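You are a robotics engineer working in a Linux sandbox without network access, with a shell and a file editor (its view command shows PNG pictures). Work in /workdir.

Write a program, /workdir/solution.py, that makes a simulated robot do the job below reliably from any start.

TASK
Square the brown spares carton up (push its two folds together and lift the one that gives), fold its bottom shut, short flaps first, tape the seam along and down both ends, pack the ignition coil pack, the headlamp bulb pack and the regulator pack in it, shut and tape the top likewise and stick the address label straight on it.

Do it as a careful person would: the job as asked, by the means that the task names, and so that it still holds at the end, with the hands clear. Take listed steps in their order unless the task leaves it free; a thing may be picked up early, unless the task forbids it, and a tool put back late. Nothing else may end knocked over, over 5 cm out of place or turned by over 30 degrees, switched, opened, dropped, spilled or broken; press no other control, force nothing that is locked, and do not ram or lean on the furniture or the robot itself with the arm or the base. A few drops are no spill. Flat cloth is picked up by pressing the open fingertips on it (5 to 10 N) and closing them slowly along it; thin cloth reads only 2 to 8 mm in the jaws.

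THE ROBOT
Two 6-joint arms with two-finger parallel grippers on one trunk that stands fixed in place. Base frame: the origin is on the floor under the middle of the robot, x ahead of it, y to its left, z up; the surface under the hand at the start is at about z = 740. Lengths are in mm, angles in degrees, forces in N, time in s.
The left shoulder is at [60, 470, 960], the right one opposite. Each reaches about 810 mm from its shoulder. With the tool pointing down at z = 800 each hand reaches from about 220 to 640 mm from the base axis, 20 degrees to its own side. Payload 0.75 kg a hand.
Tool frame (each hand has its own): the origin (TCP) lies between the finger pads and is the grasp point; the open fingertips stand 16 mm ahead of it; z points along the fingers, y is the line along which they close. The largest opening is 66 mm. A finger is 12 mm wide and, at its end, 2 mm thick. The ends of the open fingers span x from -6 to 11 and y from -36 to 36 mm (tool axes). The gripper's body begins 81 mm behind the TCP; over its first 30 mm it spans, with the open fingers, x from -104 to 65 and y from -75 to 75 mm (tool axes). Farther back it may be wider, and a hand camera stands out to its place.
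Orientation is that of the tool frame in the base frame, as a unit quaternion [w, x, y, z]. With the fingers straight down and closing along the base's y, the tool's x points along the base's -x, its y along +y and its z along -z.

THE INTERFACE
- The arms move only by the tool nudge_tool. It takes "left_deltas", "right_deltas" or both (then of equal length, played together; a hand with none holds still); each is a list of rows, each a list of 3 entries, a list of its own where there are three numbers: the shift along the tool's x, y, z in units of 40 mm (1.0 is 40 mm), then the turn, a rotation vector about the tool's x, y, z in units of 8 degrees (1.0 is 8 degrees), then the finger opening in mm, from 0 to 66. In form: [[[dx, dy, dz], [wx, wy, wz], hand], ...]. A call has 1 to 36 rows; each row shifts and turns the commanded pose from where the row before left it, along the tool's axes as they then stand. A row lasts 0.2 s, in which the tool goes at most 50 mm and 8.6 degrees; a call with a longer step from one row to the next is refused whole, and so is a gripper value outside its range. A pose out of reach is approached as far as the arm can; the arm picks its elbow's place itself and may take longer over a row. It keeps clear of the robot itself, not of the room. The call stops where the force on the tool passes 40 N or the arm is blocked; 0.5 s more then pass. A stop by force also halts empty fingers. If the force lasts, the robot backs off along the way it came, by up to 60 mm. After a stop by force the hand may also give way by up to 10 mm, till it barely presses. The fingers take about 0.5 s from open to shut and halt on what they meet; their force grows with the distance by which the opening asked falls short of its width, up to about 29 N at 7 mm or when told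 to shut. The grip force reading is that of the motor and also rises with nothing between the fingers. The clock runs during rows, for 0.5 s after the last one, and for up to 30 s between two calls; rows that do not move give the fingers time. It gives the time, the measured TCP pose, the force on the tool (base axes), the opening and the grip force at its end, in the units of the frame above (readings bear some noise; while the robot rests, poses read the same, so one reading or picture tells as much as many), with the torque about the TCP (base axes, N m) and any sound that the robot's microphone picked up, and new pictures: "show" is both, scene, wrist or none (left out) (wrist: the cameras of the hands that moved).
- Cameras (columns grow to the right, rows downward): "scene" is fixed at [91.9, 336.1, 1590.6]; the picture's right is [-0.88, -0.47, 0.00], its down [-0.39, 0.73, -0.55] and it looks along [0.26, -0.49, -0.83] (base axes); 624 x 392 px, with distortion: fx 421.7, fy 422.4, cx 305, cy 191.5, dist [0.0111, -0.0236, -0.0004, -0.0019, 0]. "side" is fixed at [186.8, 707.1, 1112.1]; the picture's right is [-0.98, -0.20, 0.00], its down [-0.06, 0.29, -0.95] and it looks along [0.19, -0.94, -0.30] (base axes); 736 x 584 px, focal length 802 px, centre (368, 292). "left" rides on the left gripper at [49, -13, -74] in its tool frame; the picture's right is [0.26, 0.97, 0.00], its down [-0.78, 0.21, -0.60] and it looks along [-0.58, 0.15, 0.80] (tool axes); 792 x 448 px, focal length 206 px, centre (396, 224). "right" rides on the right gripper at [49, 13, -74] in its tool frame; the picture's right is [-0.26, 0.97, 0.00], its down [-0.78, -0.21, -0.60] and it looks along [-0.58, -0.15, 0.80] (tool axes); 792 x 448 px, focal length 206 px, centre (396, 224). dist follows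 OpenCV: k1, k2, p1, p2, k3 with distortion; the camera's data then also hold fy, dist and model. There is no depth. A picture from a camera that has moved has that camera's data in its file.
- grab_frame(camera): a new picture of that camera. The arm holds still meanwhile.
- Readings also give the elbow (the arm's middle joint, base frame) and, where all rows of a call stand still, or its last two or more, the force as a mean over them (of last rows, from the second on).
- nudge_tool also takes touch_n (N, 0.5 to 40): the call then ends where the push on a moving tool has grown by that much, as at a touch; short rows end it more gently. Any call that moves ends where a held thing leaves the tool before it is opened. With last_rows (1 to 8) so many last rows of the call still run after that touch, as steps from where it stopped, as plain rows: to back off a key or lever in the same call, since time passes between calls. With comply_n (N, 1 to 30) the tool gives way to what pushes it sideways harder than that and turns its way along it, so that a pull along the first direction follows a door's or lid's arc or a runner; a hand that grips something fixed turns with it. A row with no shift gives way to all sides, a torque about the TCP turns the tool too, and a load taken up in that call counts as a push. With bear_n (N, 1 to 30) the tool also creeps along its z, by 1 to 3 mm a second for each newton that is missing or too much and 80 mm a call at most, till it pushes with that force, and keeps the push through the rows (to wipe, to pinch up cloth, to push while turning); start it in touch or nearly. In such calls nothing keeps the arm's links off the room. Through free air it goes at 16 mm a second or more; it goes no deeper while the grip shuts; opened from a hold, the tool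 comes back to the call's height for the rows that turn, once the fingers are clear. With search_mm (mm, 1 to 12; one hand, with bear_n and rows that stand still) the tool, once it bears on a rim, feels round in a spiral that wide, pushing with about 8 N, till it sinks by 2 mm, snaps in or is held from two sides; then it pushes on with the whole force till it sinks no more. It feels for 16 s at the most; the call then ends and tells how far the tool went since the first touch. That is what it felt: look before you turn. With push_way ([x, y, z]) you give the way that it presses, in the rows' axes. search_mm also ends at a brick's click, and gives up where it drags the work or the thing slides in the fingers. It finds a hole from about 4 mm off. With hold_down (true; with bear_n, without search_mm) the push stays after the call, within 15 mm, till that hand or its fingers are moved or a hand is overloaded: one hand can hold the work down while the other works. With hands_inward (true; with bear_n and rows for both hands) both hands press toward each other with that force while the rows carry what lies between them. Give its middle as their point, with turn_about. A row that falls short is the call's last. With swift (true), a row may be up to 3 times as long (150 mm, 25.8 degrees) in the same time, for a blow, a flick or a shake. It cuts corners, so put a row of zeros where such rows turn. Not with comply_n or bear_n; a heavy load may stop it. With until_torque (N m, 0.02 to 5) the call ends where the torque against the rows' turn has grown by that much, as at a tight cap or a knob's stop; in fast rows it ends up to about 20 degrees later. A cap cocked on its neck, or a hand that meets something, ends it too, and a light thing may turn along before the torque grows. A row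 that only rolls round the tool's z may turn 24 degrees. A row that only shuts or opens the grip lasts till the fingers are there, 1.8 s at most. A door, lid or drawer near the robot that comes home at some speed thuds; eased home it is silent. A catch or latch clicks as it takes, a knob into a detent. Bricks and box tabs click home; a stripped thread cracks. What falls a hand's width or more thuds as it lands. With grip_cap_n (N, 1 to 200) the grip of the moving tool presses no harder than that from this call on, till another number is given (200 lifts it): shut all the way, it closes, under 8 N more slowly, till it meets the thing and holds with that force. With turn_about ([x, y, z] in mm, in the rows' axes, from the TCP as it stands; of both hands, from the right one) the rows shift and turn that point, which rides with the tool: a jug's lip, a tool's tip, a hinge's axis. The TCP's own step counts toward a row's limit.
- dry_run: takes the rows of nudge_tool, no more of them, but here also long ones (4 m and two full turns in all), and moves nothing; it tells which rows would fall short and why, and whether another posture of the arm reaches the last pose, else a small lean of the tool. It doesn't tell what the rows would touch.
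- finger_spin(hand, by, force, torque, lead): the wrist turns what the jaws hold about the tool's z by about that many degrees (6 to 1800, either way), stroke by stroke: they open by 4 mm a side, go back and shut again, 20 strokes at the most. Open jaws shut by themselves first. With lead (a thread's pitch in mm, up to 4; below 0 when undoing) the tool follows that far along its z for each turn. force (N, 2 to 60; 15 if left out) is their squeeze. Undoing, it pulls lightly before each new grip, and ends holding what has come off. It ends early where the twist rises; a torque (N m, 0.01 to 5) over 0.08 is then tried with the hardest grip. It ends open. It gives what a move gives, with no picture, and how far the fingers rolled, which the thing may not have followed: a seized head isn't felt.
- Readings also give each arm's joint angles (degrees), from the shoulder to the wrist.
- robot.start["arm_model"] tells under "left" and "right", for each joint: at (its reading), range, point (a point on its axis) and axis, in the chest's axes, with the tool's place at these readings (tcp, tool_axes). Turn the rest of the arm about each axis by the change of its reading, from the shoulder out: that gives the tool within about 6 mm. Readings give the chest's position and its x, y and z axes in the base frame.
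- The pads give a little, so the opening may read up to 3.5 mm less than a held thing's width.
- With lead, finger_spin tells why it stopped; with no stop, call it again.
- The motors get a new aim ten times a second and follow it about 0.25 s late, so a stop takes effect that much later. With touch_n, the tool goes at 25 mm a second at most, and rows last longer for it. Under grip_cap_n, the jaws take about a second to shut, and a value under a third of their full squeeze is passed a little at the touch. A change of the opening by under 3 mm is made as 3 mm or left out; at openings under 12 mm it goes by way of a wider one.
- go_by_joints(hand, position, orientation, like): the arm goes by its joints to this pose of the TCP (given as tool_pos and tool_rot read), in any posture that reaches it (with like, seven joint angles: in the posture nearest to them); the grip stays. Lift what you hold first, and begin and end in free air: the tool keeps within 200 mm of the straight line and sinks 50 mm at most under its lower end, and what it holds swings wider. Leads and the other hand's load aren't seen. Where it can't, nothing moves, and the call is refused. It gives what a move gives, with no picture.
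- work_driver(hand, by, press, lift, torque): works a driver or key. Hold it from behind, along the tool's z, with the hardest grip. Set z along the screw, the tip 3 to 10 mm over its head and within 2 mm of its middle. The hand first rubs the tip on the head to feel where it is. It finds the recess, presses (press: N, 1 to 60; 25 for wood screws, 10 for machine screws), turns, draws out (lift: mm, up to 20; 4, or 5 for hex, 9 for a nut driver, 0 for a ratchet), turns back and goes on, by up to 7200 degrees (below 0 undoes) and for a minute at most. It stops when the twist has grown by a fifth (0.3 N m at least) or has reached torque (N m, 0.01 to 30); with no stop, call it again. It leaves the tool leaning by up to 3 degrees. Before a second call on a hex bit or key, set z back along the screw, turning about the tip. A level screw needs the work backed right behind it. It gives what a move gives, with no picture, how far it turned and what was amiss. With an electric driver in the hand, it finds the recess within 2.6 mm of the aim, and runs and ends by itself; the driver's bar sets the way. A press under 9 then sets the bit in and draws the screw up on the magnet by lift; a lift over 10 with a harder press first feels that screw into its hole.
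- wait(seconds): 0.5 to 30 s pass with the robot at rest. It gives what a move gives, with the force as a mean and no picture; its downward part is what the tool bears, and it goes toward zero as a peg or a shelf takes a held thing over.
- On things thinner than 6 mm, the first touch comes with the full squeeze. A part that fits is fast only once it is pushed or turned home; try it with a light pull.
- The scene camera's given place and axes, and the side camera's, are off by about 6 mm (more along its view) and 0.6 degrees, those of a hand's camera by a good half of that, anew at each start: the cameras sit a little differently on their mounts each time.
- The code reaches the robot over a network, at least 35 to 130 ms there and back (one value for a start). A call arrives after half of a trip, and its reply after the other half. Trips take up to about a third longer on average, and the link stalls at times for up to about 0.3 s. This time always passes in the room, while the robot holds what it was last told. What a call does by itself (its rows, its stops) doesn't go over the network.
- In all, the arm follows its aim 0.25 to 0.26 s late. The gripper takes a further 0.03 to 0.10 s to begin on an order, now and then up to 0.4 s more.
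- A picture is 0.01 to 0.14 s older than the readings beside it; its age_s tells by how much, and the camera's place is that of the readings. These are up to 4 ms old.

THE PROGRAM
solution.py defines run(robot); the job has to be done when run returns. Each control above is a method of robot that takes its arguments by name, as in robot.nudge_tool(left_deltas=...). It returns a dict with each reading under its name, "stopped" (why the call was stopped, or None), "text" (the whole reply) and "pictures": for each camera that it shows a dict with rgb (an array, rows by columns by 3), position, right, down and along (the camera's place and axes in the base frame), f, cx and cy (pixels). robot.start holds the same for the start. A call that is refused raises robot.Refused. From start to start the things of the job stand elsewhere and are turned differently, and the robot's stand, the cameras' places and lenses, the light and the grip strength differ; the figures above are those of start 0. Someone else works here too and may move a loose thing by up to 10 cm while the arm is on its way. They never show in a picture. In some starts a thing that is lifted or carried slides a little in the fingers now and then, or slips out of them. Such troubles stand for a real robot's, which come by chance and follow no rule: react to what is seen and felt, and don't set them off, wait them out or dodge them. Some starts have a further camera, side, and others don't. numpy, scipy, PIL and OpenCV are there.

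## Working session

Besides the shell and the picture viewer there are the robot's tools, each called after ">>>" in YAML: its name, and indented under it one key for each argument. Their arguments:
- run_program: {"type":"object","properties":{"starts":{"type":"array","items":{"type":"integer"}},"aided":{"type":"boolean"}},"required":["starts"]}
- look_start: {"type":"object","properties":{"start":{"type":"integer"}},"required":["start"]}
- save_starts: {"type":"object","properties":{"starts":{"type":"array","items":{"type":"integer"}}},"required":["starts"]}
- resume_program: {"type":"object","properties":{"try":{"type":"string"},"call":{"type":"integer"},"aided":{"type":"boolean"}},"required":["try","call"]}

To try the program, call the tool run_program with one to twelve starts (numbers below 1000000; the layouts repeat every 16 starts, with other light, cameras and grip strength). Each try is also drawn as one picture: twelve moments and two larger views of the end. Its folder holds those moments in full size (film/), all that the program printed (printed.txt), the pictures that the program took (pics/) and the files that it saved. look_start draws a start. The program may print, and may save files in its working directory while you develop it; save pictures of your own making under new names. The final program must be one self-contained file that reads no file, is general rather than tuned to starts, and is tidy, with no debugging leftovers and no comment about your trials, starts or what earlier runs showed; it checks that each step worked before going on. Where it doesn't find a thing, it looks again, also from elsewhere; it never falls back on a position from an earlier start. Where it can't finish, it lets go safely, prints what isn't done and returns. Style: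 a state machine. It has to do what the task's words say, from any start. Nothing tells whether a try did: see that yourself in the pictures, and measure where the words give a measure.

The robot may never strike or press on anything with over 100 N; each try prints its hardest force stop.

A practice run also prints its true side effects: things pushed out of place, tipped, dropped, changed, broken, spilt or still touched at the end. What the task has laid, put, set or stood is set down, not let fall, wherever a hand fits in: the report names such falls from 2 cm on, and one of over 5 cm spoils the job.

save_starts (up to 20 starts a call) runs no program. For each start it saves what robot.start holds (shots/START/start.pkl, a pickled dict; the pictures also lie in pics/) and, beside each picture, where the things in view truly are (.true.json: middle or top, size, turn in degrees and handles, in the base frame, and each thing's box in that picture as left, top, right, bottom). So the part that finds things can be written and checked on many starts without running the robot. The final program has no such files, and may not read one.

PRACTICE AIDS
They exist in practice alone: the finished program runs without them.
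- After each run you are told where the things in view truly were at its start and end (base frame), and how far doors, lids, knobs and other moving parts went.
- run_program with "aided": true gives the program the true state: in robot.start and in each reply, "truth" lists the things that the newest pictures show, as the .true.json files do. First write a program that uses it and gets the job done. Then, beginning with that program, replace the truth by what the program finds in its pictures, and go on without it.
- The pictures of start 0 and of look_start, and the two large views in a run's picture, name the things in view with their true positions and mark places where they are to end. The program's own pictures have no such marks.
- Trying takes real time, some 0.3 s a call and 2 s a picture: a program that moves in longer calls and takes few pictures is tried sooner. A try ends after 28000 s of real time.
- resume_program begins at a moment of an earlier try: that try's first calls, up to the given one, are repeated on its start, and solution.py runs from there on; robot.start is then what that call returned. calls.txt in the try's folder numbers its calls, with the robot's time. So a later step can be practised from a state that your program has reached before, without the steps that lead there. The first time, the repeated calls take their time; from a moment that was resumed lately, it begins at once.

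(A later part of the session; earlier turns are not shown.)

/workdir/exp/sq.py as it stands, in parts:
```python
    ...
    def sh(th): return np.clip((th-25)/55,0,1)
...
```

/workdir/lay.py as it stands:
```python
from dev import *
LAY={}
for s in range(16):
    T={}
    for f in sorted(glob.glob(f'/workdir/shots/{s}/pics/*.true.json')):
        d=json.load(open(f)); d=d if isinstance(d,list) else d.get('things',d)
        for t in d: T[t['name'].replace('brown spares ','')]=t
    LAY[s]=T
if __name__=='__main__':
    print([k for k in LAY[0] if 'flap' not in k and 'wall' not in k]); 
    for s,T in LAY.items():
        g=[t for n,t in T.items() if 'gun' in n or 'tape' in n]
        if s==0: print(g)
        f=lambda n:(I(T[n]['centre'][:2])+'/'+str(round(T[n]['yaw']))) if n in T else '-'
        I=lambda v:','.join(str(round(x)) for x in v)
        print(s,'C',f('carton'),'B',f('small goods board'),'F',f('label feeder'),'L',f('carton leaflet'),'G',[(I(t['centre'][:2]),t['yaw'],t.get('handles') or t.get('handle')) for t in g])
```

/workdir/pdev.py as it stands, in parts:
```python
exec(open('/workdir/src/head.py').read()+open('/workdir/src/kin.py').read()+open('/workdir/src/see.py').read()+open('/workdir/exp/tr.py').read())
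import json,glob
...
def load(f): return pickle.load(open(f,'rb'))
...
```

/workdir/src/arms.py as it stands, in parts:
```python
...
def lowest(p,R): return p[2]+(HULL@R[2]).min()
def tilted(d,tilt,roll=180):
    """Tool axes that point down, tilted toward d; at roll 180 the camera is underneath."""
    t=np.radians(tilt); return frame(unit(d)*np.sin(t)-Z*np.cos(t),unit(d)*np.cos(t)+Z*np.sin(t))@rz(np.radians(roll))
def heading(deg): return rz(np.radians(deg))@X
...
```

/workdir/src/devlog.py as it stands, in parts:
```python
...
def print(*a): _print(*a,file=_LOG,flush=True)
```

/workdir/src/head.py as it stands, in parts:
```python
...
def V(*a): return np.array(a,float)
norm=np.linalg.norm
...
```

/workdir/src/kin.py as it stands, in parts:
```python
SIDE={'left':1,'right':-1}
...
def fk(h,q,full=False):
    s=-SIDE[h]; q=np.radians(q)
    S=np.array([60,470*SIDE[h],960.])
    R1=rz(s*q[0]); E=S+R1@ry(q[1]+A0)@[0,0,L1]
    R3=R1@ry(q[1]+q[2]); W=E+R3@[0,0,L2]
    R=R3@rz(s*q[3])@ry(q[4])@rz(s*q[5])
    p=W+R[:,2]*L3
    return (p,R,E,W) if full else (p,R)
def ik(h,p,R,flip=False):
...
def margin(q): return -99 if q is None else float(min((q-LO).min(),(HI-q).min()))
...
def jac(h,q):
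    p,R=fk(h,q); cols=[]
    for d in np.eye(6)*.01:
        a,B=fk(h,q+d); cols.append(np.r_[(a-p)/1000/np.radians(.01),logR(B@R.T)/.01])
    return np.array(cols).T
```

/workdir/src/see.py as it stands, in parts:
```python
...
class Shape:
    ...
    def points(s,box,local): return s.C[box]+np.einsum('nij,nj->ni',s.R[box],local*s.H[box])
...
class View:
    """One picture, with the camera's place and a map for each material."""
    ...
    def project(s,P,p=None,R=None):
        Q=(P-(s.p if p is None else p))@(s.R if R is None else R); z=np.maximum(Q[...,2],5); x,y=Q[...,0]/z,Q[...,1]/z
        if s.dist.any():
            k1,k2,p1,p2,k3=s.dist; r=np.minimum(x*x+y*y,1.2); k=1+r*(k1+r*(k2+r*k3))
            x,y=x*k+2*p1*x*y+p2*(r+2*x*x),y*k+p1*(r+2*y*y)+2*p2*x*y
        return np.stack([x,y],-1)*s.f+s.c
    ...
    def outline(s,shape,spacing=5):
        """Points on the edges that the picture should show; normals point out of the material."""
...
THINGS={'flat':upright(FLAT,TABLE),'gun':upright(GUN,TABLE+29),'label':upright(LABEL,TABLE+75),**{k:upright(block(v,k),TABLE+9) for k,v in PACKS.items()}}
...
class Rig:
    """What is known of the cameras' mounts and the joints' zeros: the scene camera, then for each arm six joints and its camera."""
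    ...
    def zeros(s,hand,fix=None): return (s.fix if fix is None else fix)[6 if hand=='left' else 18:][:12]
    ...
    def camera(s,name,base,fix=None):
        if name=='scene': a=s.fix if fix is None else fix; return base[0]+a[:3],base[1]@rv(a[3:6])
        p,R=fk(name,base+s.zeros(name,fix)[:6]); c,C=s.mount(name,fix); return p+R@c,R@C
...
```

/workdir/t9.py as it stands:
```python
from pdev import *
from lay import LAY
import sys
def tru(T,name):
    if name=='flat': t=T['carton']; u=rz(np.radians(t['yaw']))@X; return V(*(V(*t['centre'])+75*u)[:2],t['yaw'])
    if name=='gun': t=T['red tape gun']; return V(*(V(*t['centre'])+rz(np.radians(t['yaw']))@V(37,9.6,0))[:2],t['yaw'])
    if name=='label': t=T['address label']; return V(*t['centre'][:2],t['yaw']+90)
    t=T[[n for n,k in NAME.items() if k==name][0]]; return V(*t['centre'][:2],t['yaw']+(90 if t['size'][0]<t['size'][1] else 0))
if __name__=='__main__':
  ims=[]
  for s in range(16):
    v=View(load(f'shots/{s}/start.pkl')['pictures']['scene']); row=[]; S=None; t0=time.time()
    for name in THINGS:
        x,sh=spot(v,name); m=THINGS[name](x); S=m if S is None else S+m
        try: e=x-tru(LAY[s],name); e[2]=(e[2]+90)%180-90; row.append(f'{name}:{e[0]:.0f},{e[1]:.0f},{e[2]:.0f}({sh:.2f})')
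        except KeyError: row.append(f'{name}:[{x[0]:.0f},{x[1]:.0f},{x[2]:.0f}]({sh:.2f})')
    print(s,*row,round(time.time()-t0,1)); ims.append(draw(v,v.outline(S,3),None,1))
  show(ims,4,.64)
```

```bash
cd /workdir && sed -i '/^STIFF=V(105,265,220,45,45,12)$/d' src/kin.py && sed -i "s#open('/workdir/src/see.py').read()#open('/workdir/src/see.py').read()+open('/workdir/src/arms.py').read()#" pdev.py && cat > d1.py <<'E'
from t9 import *
rng=np.random.default_rng(0); pic=load('runs/060_start5/left2.pkl'); rig=Rig(); v=View(pic)
lays=[{n:(tru(LAY[s],n) if n!='gun' else V(490,-520,12)) for n in THINGS} for s in(0,5,10,4)]
SH=[sum((THINGS[n](x) for n,x in list(l.items())[1:]),THINGS['flat'](l['flat'])) for l in lays]
def info(h,q,S):
    v.p,v.R=rig.camera(h,q); o=v.outline(S,10)
    if o is None: return np.zeros((12,12)),0
    u=o['uv']; ok=o['rim']&((u[:,1]<155)|((np.abs(u[:,0]-396)<55)&(u[:,1]<300))); P=S.points(o['box'],o['local'])[ok]; n=o['n'][ok]; b=6 if h=='left' else 18
    J=np.column_stack([((v.project(P,*rig.camera(h,q,np.eye(30)[b+j]*.01))-u[ok])*n).sum(1)/.01 for j in range(12)])
    return J.T@J/max(1,ok.sum()/25),ok.sum()
for h in SIDE:
    s=SIDE[h]; C=[]
    while len(C)<260:
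        p=V(rng.integers(28,45)*10,rng.integers(0,30)*10 if s>0 else rng.integers(-52,-24)*10,rng.integers(90,101)*10); az=int(rng.integers(-11,3)*10 if s>0 else rng.integers(-3,13)*10); t=int(rng.integers(0,11)*5); ro=int(180+rng.integers(-8,9)*10)
        R=tilted(heading(az),t,ro); q=ik(h,p,R)
        if margin(q)>15 and lowest(p,R)>875 and q[4]>20 and abs(q[3])<70: I_=[info(h,q,S) for S in SH]; C.append(((p,az,t,ro),q,[i[0] for i in I_],min(i[1] for i in I_)))
    C=[c for c in C if c[3]>40]
    jobs=[ik(h,V(380,-100,900) if s>0 else V(400,-250,880),tilted(heading(a),t,r)) for a,t,r in(((-50,45,180),(-85,50,180),(-90,30,90)) if s>0 else((40,55,180),(130,25,0),(0,12,180),(90,60,180)))]
    JJ=[np.c_[jac(h,q)[:3]*1000*np.pi/180,np.zeros((3,6))] for q in jobs if q is not None]
    H=[np.diag(1/Rig.SPREAD[6:18]**2)+np.diag([0]*6+[1.,1,.5,0,0,0]) for S in SH]; print(h,len(C),len(JJ))
    for k in range(5):
        cost=lambda c:np.mean([np.trace(J@np.linalg.inv(a+b)@J.T) for J in JJ for a,b in zip(H,c[2])])
        c=min(C,key=cost); print(c[0],c[1].round(),c[3],round(cost(c)**.5,2)); H=[a+b for a,b in zip(H,c[2])]; C=[d for d in C if d is not c]
def blocked(h,q,eye,P):
    p,R,E,W=fk(h,q,True); S=V(60,470*SIDE[h],960); k=np.linspace(0,1,7)[:,None]
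    balls=np.vstack([S+(E-S)*k,E+(W-E)*k,W+(p-W)*k]); r=np.r_[[45]*14,45,60,95,100,85,55,40]; d=P-eye; d/=norm(d,axis=1)[:,None]
    return (norm(np.cross(d[:,None],balls-eye),axis=2)<r).any(1).mean()
P=np.stack(np.meshgrid(np.arange(280,620,40.),np.arange(-620,320,40.),[760]),-1).reshape(-1,3)
for sh in((-42,128,75),(-70,140,60),(-60,120,90)): print(sh,fk('left',V(0,sh[0],sh[1],0,sh[2],0),True)[::2],lowest(*fk('left',V(0,sh[0],sh[1],0,sh[2],0))))
for s in range(16):
    eye=V(*load(f'shots/{s}/start.pkl')['pictures']['scene']['position'])
    print(s,*[[round(100*blocked(h,V(a,-42,128,0,75,0),eye,P)) for a in(-70,-35,0,35,70)] for h in SIDE])
E
python3 d1.py
```

```text
left 235 3
(array([430., 140., 920.]), -70, 20, 220) [ 37.  20.  92.  14.  51. -79.] 100 3.06
(array([300.,  70., 910.]), 0, 45, 200) [ 76.  21. 103. -54.  58.  88.] 124 1.79
(array([440.,  20., 910.]), -110, 50, 150) [ 35.  43.  67.  54.  66. -66.] 61 1.0
(array([380., 260., 980.]), -90, 50, 120) [ 10.   1. 119.  57.  64. -49.] 100 0.63
(array([390.,   0., 920.]), -30, 30, 150) [ 60.  30.  79. -20.  46.  71.] 99 0.49
right 232 4
(array([ 430., -480.,  910.]), 100, 30, 210) [-16.  16. 103.  28.  76. -96.] 97 3.21
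(array([ 310., -300.,  960.]), -20, 35, 150) [ 56. -13. 132. -40.  59.  66.] 81 1.55
(array([ 400., -520.,  940.]), 80, 50, 110) [-33.  13. 112.  45.  83. 160.] 75 0.98
(array([ 440., -440.,  930.]), 110, 0, 130) [   5.    9.  104.    0.   67. -155.] 90 0.66
(array([ 300., -310.,  950.]), 50, 50, 210) [ 17. -30. 155.  69.  27. -59.] 87 0.48
(-42, 128, 75) (array([ 268.2,  470. , 1055.1]), array([ -96.1,  470. , 1223.1])) 1039.9743107016222
(-70, 140, 60) (array([ 233.6,  470. , 1093.2]), array([-201.4,  470. , 1119. ])) 1082.87946863772
(-60, 120, 90) (array([ 189.9,  470. , 1138.9]), array([-169.8,  470. , 1162. ])) 1125.072469197688
0 [0, 0, 0, 6, 4] [0, 0, 0, 0, 0]
1 [0, 27, 92, 45, 0] [0, 0, 0, 0, 0]
2 [0, 0, 3, 27, 24] [0, 0, 0, 0, 0]
3 [0, 0, 0, 0, 0] [0, 0, 0, 0, 0]
4 [0, 0, 5, 16, 9] [0, 0, 0, 0, 1]
5 [0, 0, 0, 0, 0] [0, 0, 0, 0, 0]
6 [0, 0, 0, 5, 9] [0, 0, 0, 0, 1]
7 [0, 0, 0, 0, 0] [0, 0, 0, 0, 0]
8 [10, 0, 0, 8, 31] [0, 0, 0, 0, 1]
9 [0, 0, 0, 0, 0] [0, 0, 0, 0, 0]
10 [0, 0, 0, 0, 0] [0, 0, 0, 0, 0]
11 [37, 6, 0, 8, 38] [0, 0, 0, 0, 0]
12 [0, 0, 0, 0, 0] [97, 84, 52, 34, 7]
13 [0, 0, 0, 1, 2] [0, 0, 0, 1, 0]
14 [55, 84, 86, 70, 35] [0, 0, 0, 0, 0]
15 [0, 0, 0, 0, 0] [0, 0, 0, 0, 0]
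```

```bash
cd /workdir; ls; wc -l src/* exp/*
```

```text
__pycache__
b.sh
cal.pkl
cal.py
ch.py
chk.py
crop.py
d1.py
dev.py
exp
fitK.py
fitf.py
fitf2.py
fitk.py
fix0.pkl
fix10.pkl
fix5.pkl
k1.py
k2.py
k3.py
k4.py
k5.py
k6.py
last.sh
lay.py
mont.py
pdev.py
pics
runs
shots
solution.py
src
start0
t1.py
t10.py
t11.py
t2.py
t3.py
t4.py
t5.py
t6.py
t7.py
t8.py
t9.py
tools_show.py
top.py
two.py
up.py
v
  106 src/arms.py
  133 src/arms0.py
   36 src/base0.py
    3 src/devlog.py
   23 src/head.py
   36 src/kin.py
  228 src/see.py
   14 exp/e1.py
   19 exp/e2.py
   35 exp/fl.py
   24 exp/gun.py
    7 exp/hd.py
   22 exp/hook46.py
   31 exp/sq.py
   24 exp/tr.py
   31 exp/tu.py
   17 exp/up.py
  789 total
```

```bash
cd /workdir; cat src/head.py src/kin.py src/arms.py
```

```text
import numpy as np, cv2, time, os, pickle
from scipy.spatial.transform import Rotation as Rot
from scipy.optimize import least_squares
np.set_printoptions(precision=1, suppress=True, linewidth=160)
X,Y,Z=np.eye(3); O=np.zeros(3)
def q2R(q): return Rot.from_quat([q[1],q[2],q[3],q[0]]).as_matrix()
def R2q(R):
    q=Rot.from_matrix(R).as_quat(); return [q[3],q[0],q[1],q[2]]
def unit(v): v=np.asarray(v,float); return v/np.linalg.norm(v)
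def V(*a): return np.array(a,float)
norm=np.linalg.norm
def capped(v,most): return v*min(1,most/(norm(v)+1e-9))
def frame(z,x):
    z=unit(z); x=np.asarray(x,float); x=unit(x-z*(x@z)); return np.column_stack([x,np.cross(z,x),z])
def rv(v): return Rot.from_rotvec(np.radians(v)).as_matrix()
def logR(R): return Rot.from_matrix(R).as_rotvec(degrees=True)
CAMP={'left':np.array([49,-13,-74.]),'right':np.array([49,13,-74.])}
CAMA={'left':np.array([[0.26,0.97,0],[-0.78,0.21,-0.6],[-0.58,0.15,0.8]]).T,'right':np.array([[-0.26,0.97,0],[-0.78,-0.21,-0.6],[-0.58,-0.15,0.8]]).T}
def look(h,campos,target,imgdown,up=25):
    z=unit(np.array(target,float)-campos); d=np.array(imgdown,float); d=unit(d-z*(d@z)); x=np.cross(d,z)
    a=np.radians(up); z2=z*np.cos(a)+d*np.sin(a); d2=np.cross(z2,x)
    U,_,W=np.linalg.svd(CAMA[h]); R=np.column_stack([x,d2,z2])@(U@W).T
    return np.array(campos,float)-R@CAMP[h],R
SIDE={'left':1,'right':-1}
def rx(a): c,s=np.cos(a),np.sin(a); return np.array([[1,0,0],[0,c,-s],[0,s,c]])
def ry(a): c,s=np.cos(a),np.sin(a); return np.array([[c,0,s],[0,1,0],[-s,0,c]])
def rz(a): c,s=np.cos(a),np.sin(a); return np.array([[c,-s,0],[s,c,0],[0,0,1]])
L1,L2,L3,A0=305.94,300.0,199.8,np.arctan2(60,300)
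LO=np.array([-175,-104,2,-175,-105,-175.]);HI=np.array([175,70,178,175,126,175.])
def fk(h,q,full=False):
    s=-SIDE[h]; q=np.radians(q)
    S=np.array([60,470*SIDE[h],960.])
    R1=rz(s*q[0]); E=S+R1@ry(q[1]+A0)@[0,0,L1]
    R3=R1@ry(q[1]+q[2]); W=E+R3@[0,0,L2]
    R=R3@rz(s*q[3])@ry(q[4])@rz(s*q[5])
    p=W+R[:,2]*L3
    return (p,R,E,W) if full else (p,R)
def ik(h,p,R,flip=False):
    s=-SIDE[h]; S=np.array([60,470*SIDE[h],960.])
    W=np.asarray(p,float)-R[:,2]*L3-S
    az=np.arctan2(W[1],W[0]); r=np.hypot(W[0],W[1]); d=np.hypot(r,W[2])
    c=(d*d-L1*L1-L2*L2)/(2*L1*L2)
    if abs(c)>1: return None
    b=np.arccos(c); up=np.arctan2(r,W[2])-np.arctan2(L2*np.sin(b),L1+L2*c)
    q2=up-A0; q3=b+A0
    M=(rz(az)@ry(q2+q3)).T@R
    q5=np.arccos(np.clip(M[2,2],-1,1)); q4=np.arctan2(M[1,2],M[0,2]); q6=np.arctan2(M[2,1],-M[2,0])
    if flip: q5,q4,q6=-q5,q4-np.pi*np.sign(q4),q6-np.pi*np.sign(q6)
    return np.degrees([s*az,q2,q3,s*q4,q5,s*q6])
def margin(q): return -99 if q is None else float(min((q-LO).min(),(HI-q).min()))
def ikn(h,p,R,near):
    a,b=ik(h,p,R),ik(h,p,R,True)
    if a is None: return None
    return min((a,b),key=lambda q:np.abs(q-near).sum())
def jac(h,q):
    p,R=fk(h,q); cols=[]
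    for d in np.eye(6)*.01:
        a,B=fk(h,q+d); cols.append(np.r_[(a-p)/1000/np.radians(.01),logR(B@R.T)/.01])
    return np.array(cols).T

class Trouble(Exception):
    """A step did not go as planned."""
class Dropped(Trouble):
    """A held thing left the fingers."""
STIFF=V(105,265,220,45,45,12)
PLAY=V(.33,.55,.5,.3,.2,.35); SAG=V(0,.15,.15,0,0,0)
HULL=np.array([[0,36,16],[0,-36,16],[25,75,-81],[25,-75,-81],[-25,75,-81],[-25,-75,-81],[65,25,-70],[65,-25,-70],[-104,22,-100],[-104,-22,-100],[-104,0,-135],[35,0,-230],[-35,0,-230]])
def lowest(p,R): return p[2]+(HULL@R[2]).min()
def tilted(d,tilt,roll=180):
    """Tool axes that point down, tilted toward d; at roll 180 the camera is underneath."""
    t=np.radians(tilt); return frame(unit(d)*np.sin(t)-Z*np.cos(t),unit(d)*np.cos(t)+Z*np.sin(t))@rz(np.radians(roll))
def heading(deg): return rz(np.radians(deg))@X
def tip(p,R): return p-R[:,2]*16,R
def blend(A,B,k): return A@rv(logR(A.T@B)*k)
def slack(hand,poses,flip=False):
    """Least room to a joint limit along a list of poses, in degrees; below zero if out of reach."""
    q=ik(hand,*poses[0][:2],flip); least=margin(q)
    for w in poses[1:]:
        if q is None: break
        n=ikn(hand,*w[:2],q); least=min(least,margin(n) if n is None or np.abs(n-q).max()<70 else -50); q=n
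    return least
class Arms:
    """Moves both arms along waypoints (place, axes, opening, push), making up for joint zeros, friction and softness."""
    def __init__(s,robot,rig):
        s.robot,s.rig,s.now=robot,rig,robot.start
        s.gap={h:66 for h in SIDE}; s.load={h:(0,O) for h in SIDE}; s.cmd,s.goal,s.way,s.push,s.trust={},{},{},{},{}
        s.reset()
    def reset(s):
        for h in SIDE: s.cmd[h],s.goal[h],s.way[h],s.push[h],s.trust[h]=s.reading(h),s.pose(h),np.zeros(6),np.zeros(6),1.
    def reading(s,h): return V(*s.now[h+'_tool_pos']),q2R(s.now[h+'_tool_rot'])
    def raw(s,h):
        q=np.delete(s.now[h+'_joint angles'],2); n=ikn(h,*s.reading(h),q); return q if n is None else n
    def joints(s,h): return s.raw(h)+s.rig.zeros(h)[:6]
    def pose(s,h): return fk(h,s.joints(h))
    def error(s,h): return s.pose(h)[0]-s.goal[h][0]
    def opening(s,h): return s.now[h+'_finger_gap']
    def bend(s,h,q,push):
        weight,at=s.load[h]; total=push+np.r_[Z*weight,np.cross(fk(h,q)[1]@at/1000,Z*weight)]
        return np.degrees(jac(h,q).T@total/STIFF) if total.any() else 0
    def felt(s,h):
        """The force that the hand exerts, from how far its joints trail their command."""
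        q=s.raw(h); aim=ikn(h,*s.cmd[h],q)
        if aim is None: return O
        return np.linalg.lstsq(jac(h,q)[:3].T/STIFF[:,None],np.radians(aim+SAG-PLAY*s.way[h]-q-s.bend(h,q,np.zeros(6))),rcond=None)[0]
    def commands(s,h,path):
        q=s.joints(h); way=s.way[h]; out=[]
        for w in path:
            n=ikn(h,w[0],w[1],q)
            if margin(n)<0: raise Trouble(f'the {h} hand cannot reach {np.round(w[0])}')
            way=np.clip(way+(n-q)/.15,-1,1); q=n; push=w[3] if len(w)>3 else s.push[h]
            out.append(fk(h,q-s.rig.zeros(h)[:6]+PLAY*way-SAG+s.bend(h,q,push))+(w[2] if len(w)>2 else None,way,push))
        return out
    def send(s,**rows):
        s.now=s.robot.nudge_tool(**rows); why=s.now['stopped']
        if why:
            if 'left the tool' in why:
                for h in SIDE:
                    if h+'_deltas' in rows: s.cmd[h],s.goal[h],s.way[h],s.push[h]=s.reading(h),s.pose(h),np.zeros(6),np.zeros(6)
                raise Dropped(why)
            s.reset(); raise Trouble(why)
    def play(s,paths,free=SIDE):
        """Run dense paths together; hands named in free touch nothing, so what error they end with is corrected."""
        n=max(map(len,paths.values())); paths={h:v+[v[-1]]*(n-len(v)) for h,v in paths.items()}
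        aims={h:s.commands(h,v) for h,v in paths.items()}
        for i in range(0,n,36):
            rows={}
            for h,v in aims.items():
                p,R=s.cmd[h]; rows[h+'_deltas']=[]
                for w in v[i:i+36]:
                    if w[2] is not None: s.gap[h]=w[2]
                    d=capped(R.T@(w[0]-p),49); r=capped(logR(R.T@w[1]),8.5)
                    rows[h+'_deltas'].append([(d/40).tolist(),(r/8).tolist(),float(s.gap[h])]); p,R=p+R@d,R@rv(r)
                s.cmd[h],s.way[h],s.push[h],s.goal[h]=(p,R),w[3],w[4],paths[h][min(i+35,n-1)][:2]
            s.send(**rows)
        for h in paths:
            if h in free:
                p,R=s.pose(h); g=s.trust[h]; s.trust[h]=max(.35,g*.6)
                s.cmd[h]=(s.cmd[h][0]+g*capped(p-s.goal[h][0],12),rv(g*capped(logR(R@s.goal[h][1].T),3))@s.cmd[h][1])
    def line(s,h,points,step=30,turn=6,start=None):
        """Dense straight path through waypoints; an entry left out or None stays as it is."""
        p0,R0=start or s.goal[h]; f0=s.push[h]; out=[]
        for w in points:
            p1,R1,gap,f1=(tuple(w)+(None,)*3)[:4]
            p1=p0 if p1 is None else p1; R1=R0 if R1 is None else R1; f1=f0 if f1 is None else np.r_[f1,np.zeros(6-len(f1))]
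            r=logR(R0.T@R1); n=max(1,int(np.ceil(max(norm(p1-p0)/step,norm(r)/turn,norm(f1-f0)/1.5))))
            out+=[(p0+(p1-p0)*i/n,R0@rv(r*i/n),gap,f0+(f1-f0)*i/n) for i in range(1,n+1)]; p0,R0,f0=p1,R1,f1
        return out
    def arc(s,h,p,R,flip=False,start=None):
        """Path on which every joint turns evenly."""
        q0=ikn(h,*(start or s.goal[h]),s.joints(h)); q1=ik(h,p,R,flip)
        if q0 is None or margin(q1)<0: raise Trouble(f'the {h} hand cannot reach {np.round(p)}')
        n=max(2,int(np.abs(q1-q0).max()/10))
        while True:
            w=[fk(h,q0+(q1-q0)*i/n) for i in range(n+1)]
            if all(norm(a[0]-b[0])<38 and norm(logR(a[1].T@b[1]))<7 for a,b in zip(w,w[1:])): return w[1:]
            n+=1+n//8
    def over(s,h,p,R,floor,gap=None,flip=False):
        """Path to a pose that keeps the whole hand above the height floor on the way."""
        up=lambda p,R:(p+Z*max(0,floor-lowest(p,R)),R); first=up(*s.goal[h])
        return s.line(h,[first+(None,O)]+[up(*w)+(gap,) for w in s.arc(h,*up(p,R),flip,first)]+[(p,R,gap)],40,7.5)
    def path(s,h,points,step=30,turn=6,free=SIDE): s.play({h:s.line(h,points,step,turn)},free)
    def both(s,left,right,step=30,turn=6,free=SIDE): s.play({'left':s.line('left',left,step,turn),'right':s.line('right',right,step,turn)},free)
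    def shift(s,h,d,step=30,free=SIDE): s.path(h,[(s.goal[h][0]+d,)],step,free=free)
    def grip(s,h,gap,cap=None,rows=1):
        s.gap[h]=gap; s.send(**{h+'_deltas':[[[0,0,0],[0,0,0],float(gap)]]*rows},**({'grip_cap_n':cap} if cap else {}))
```

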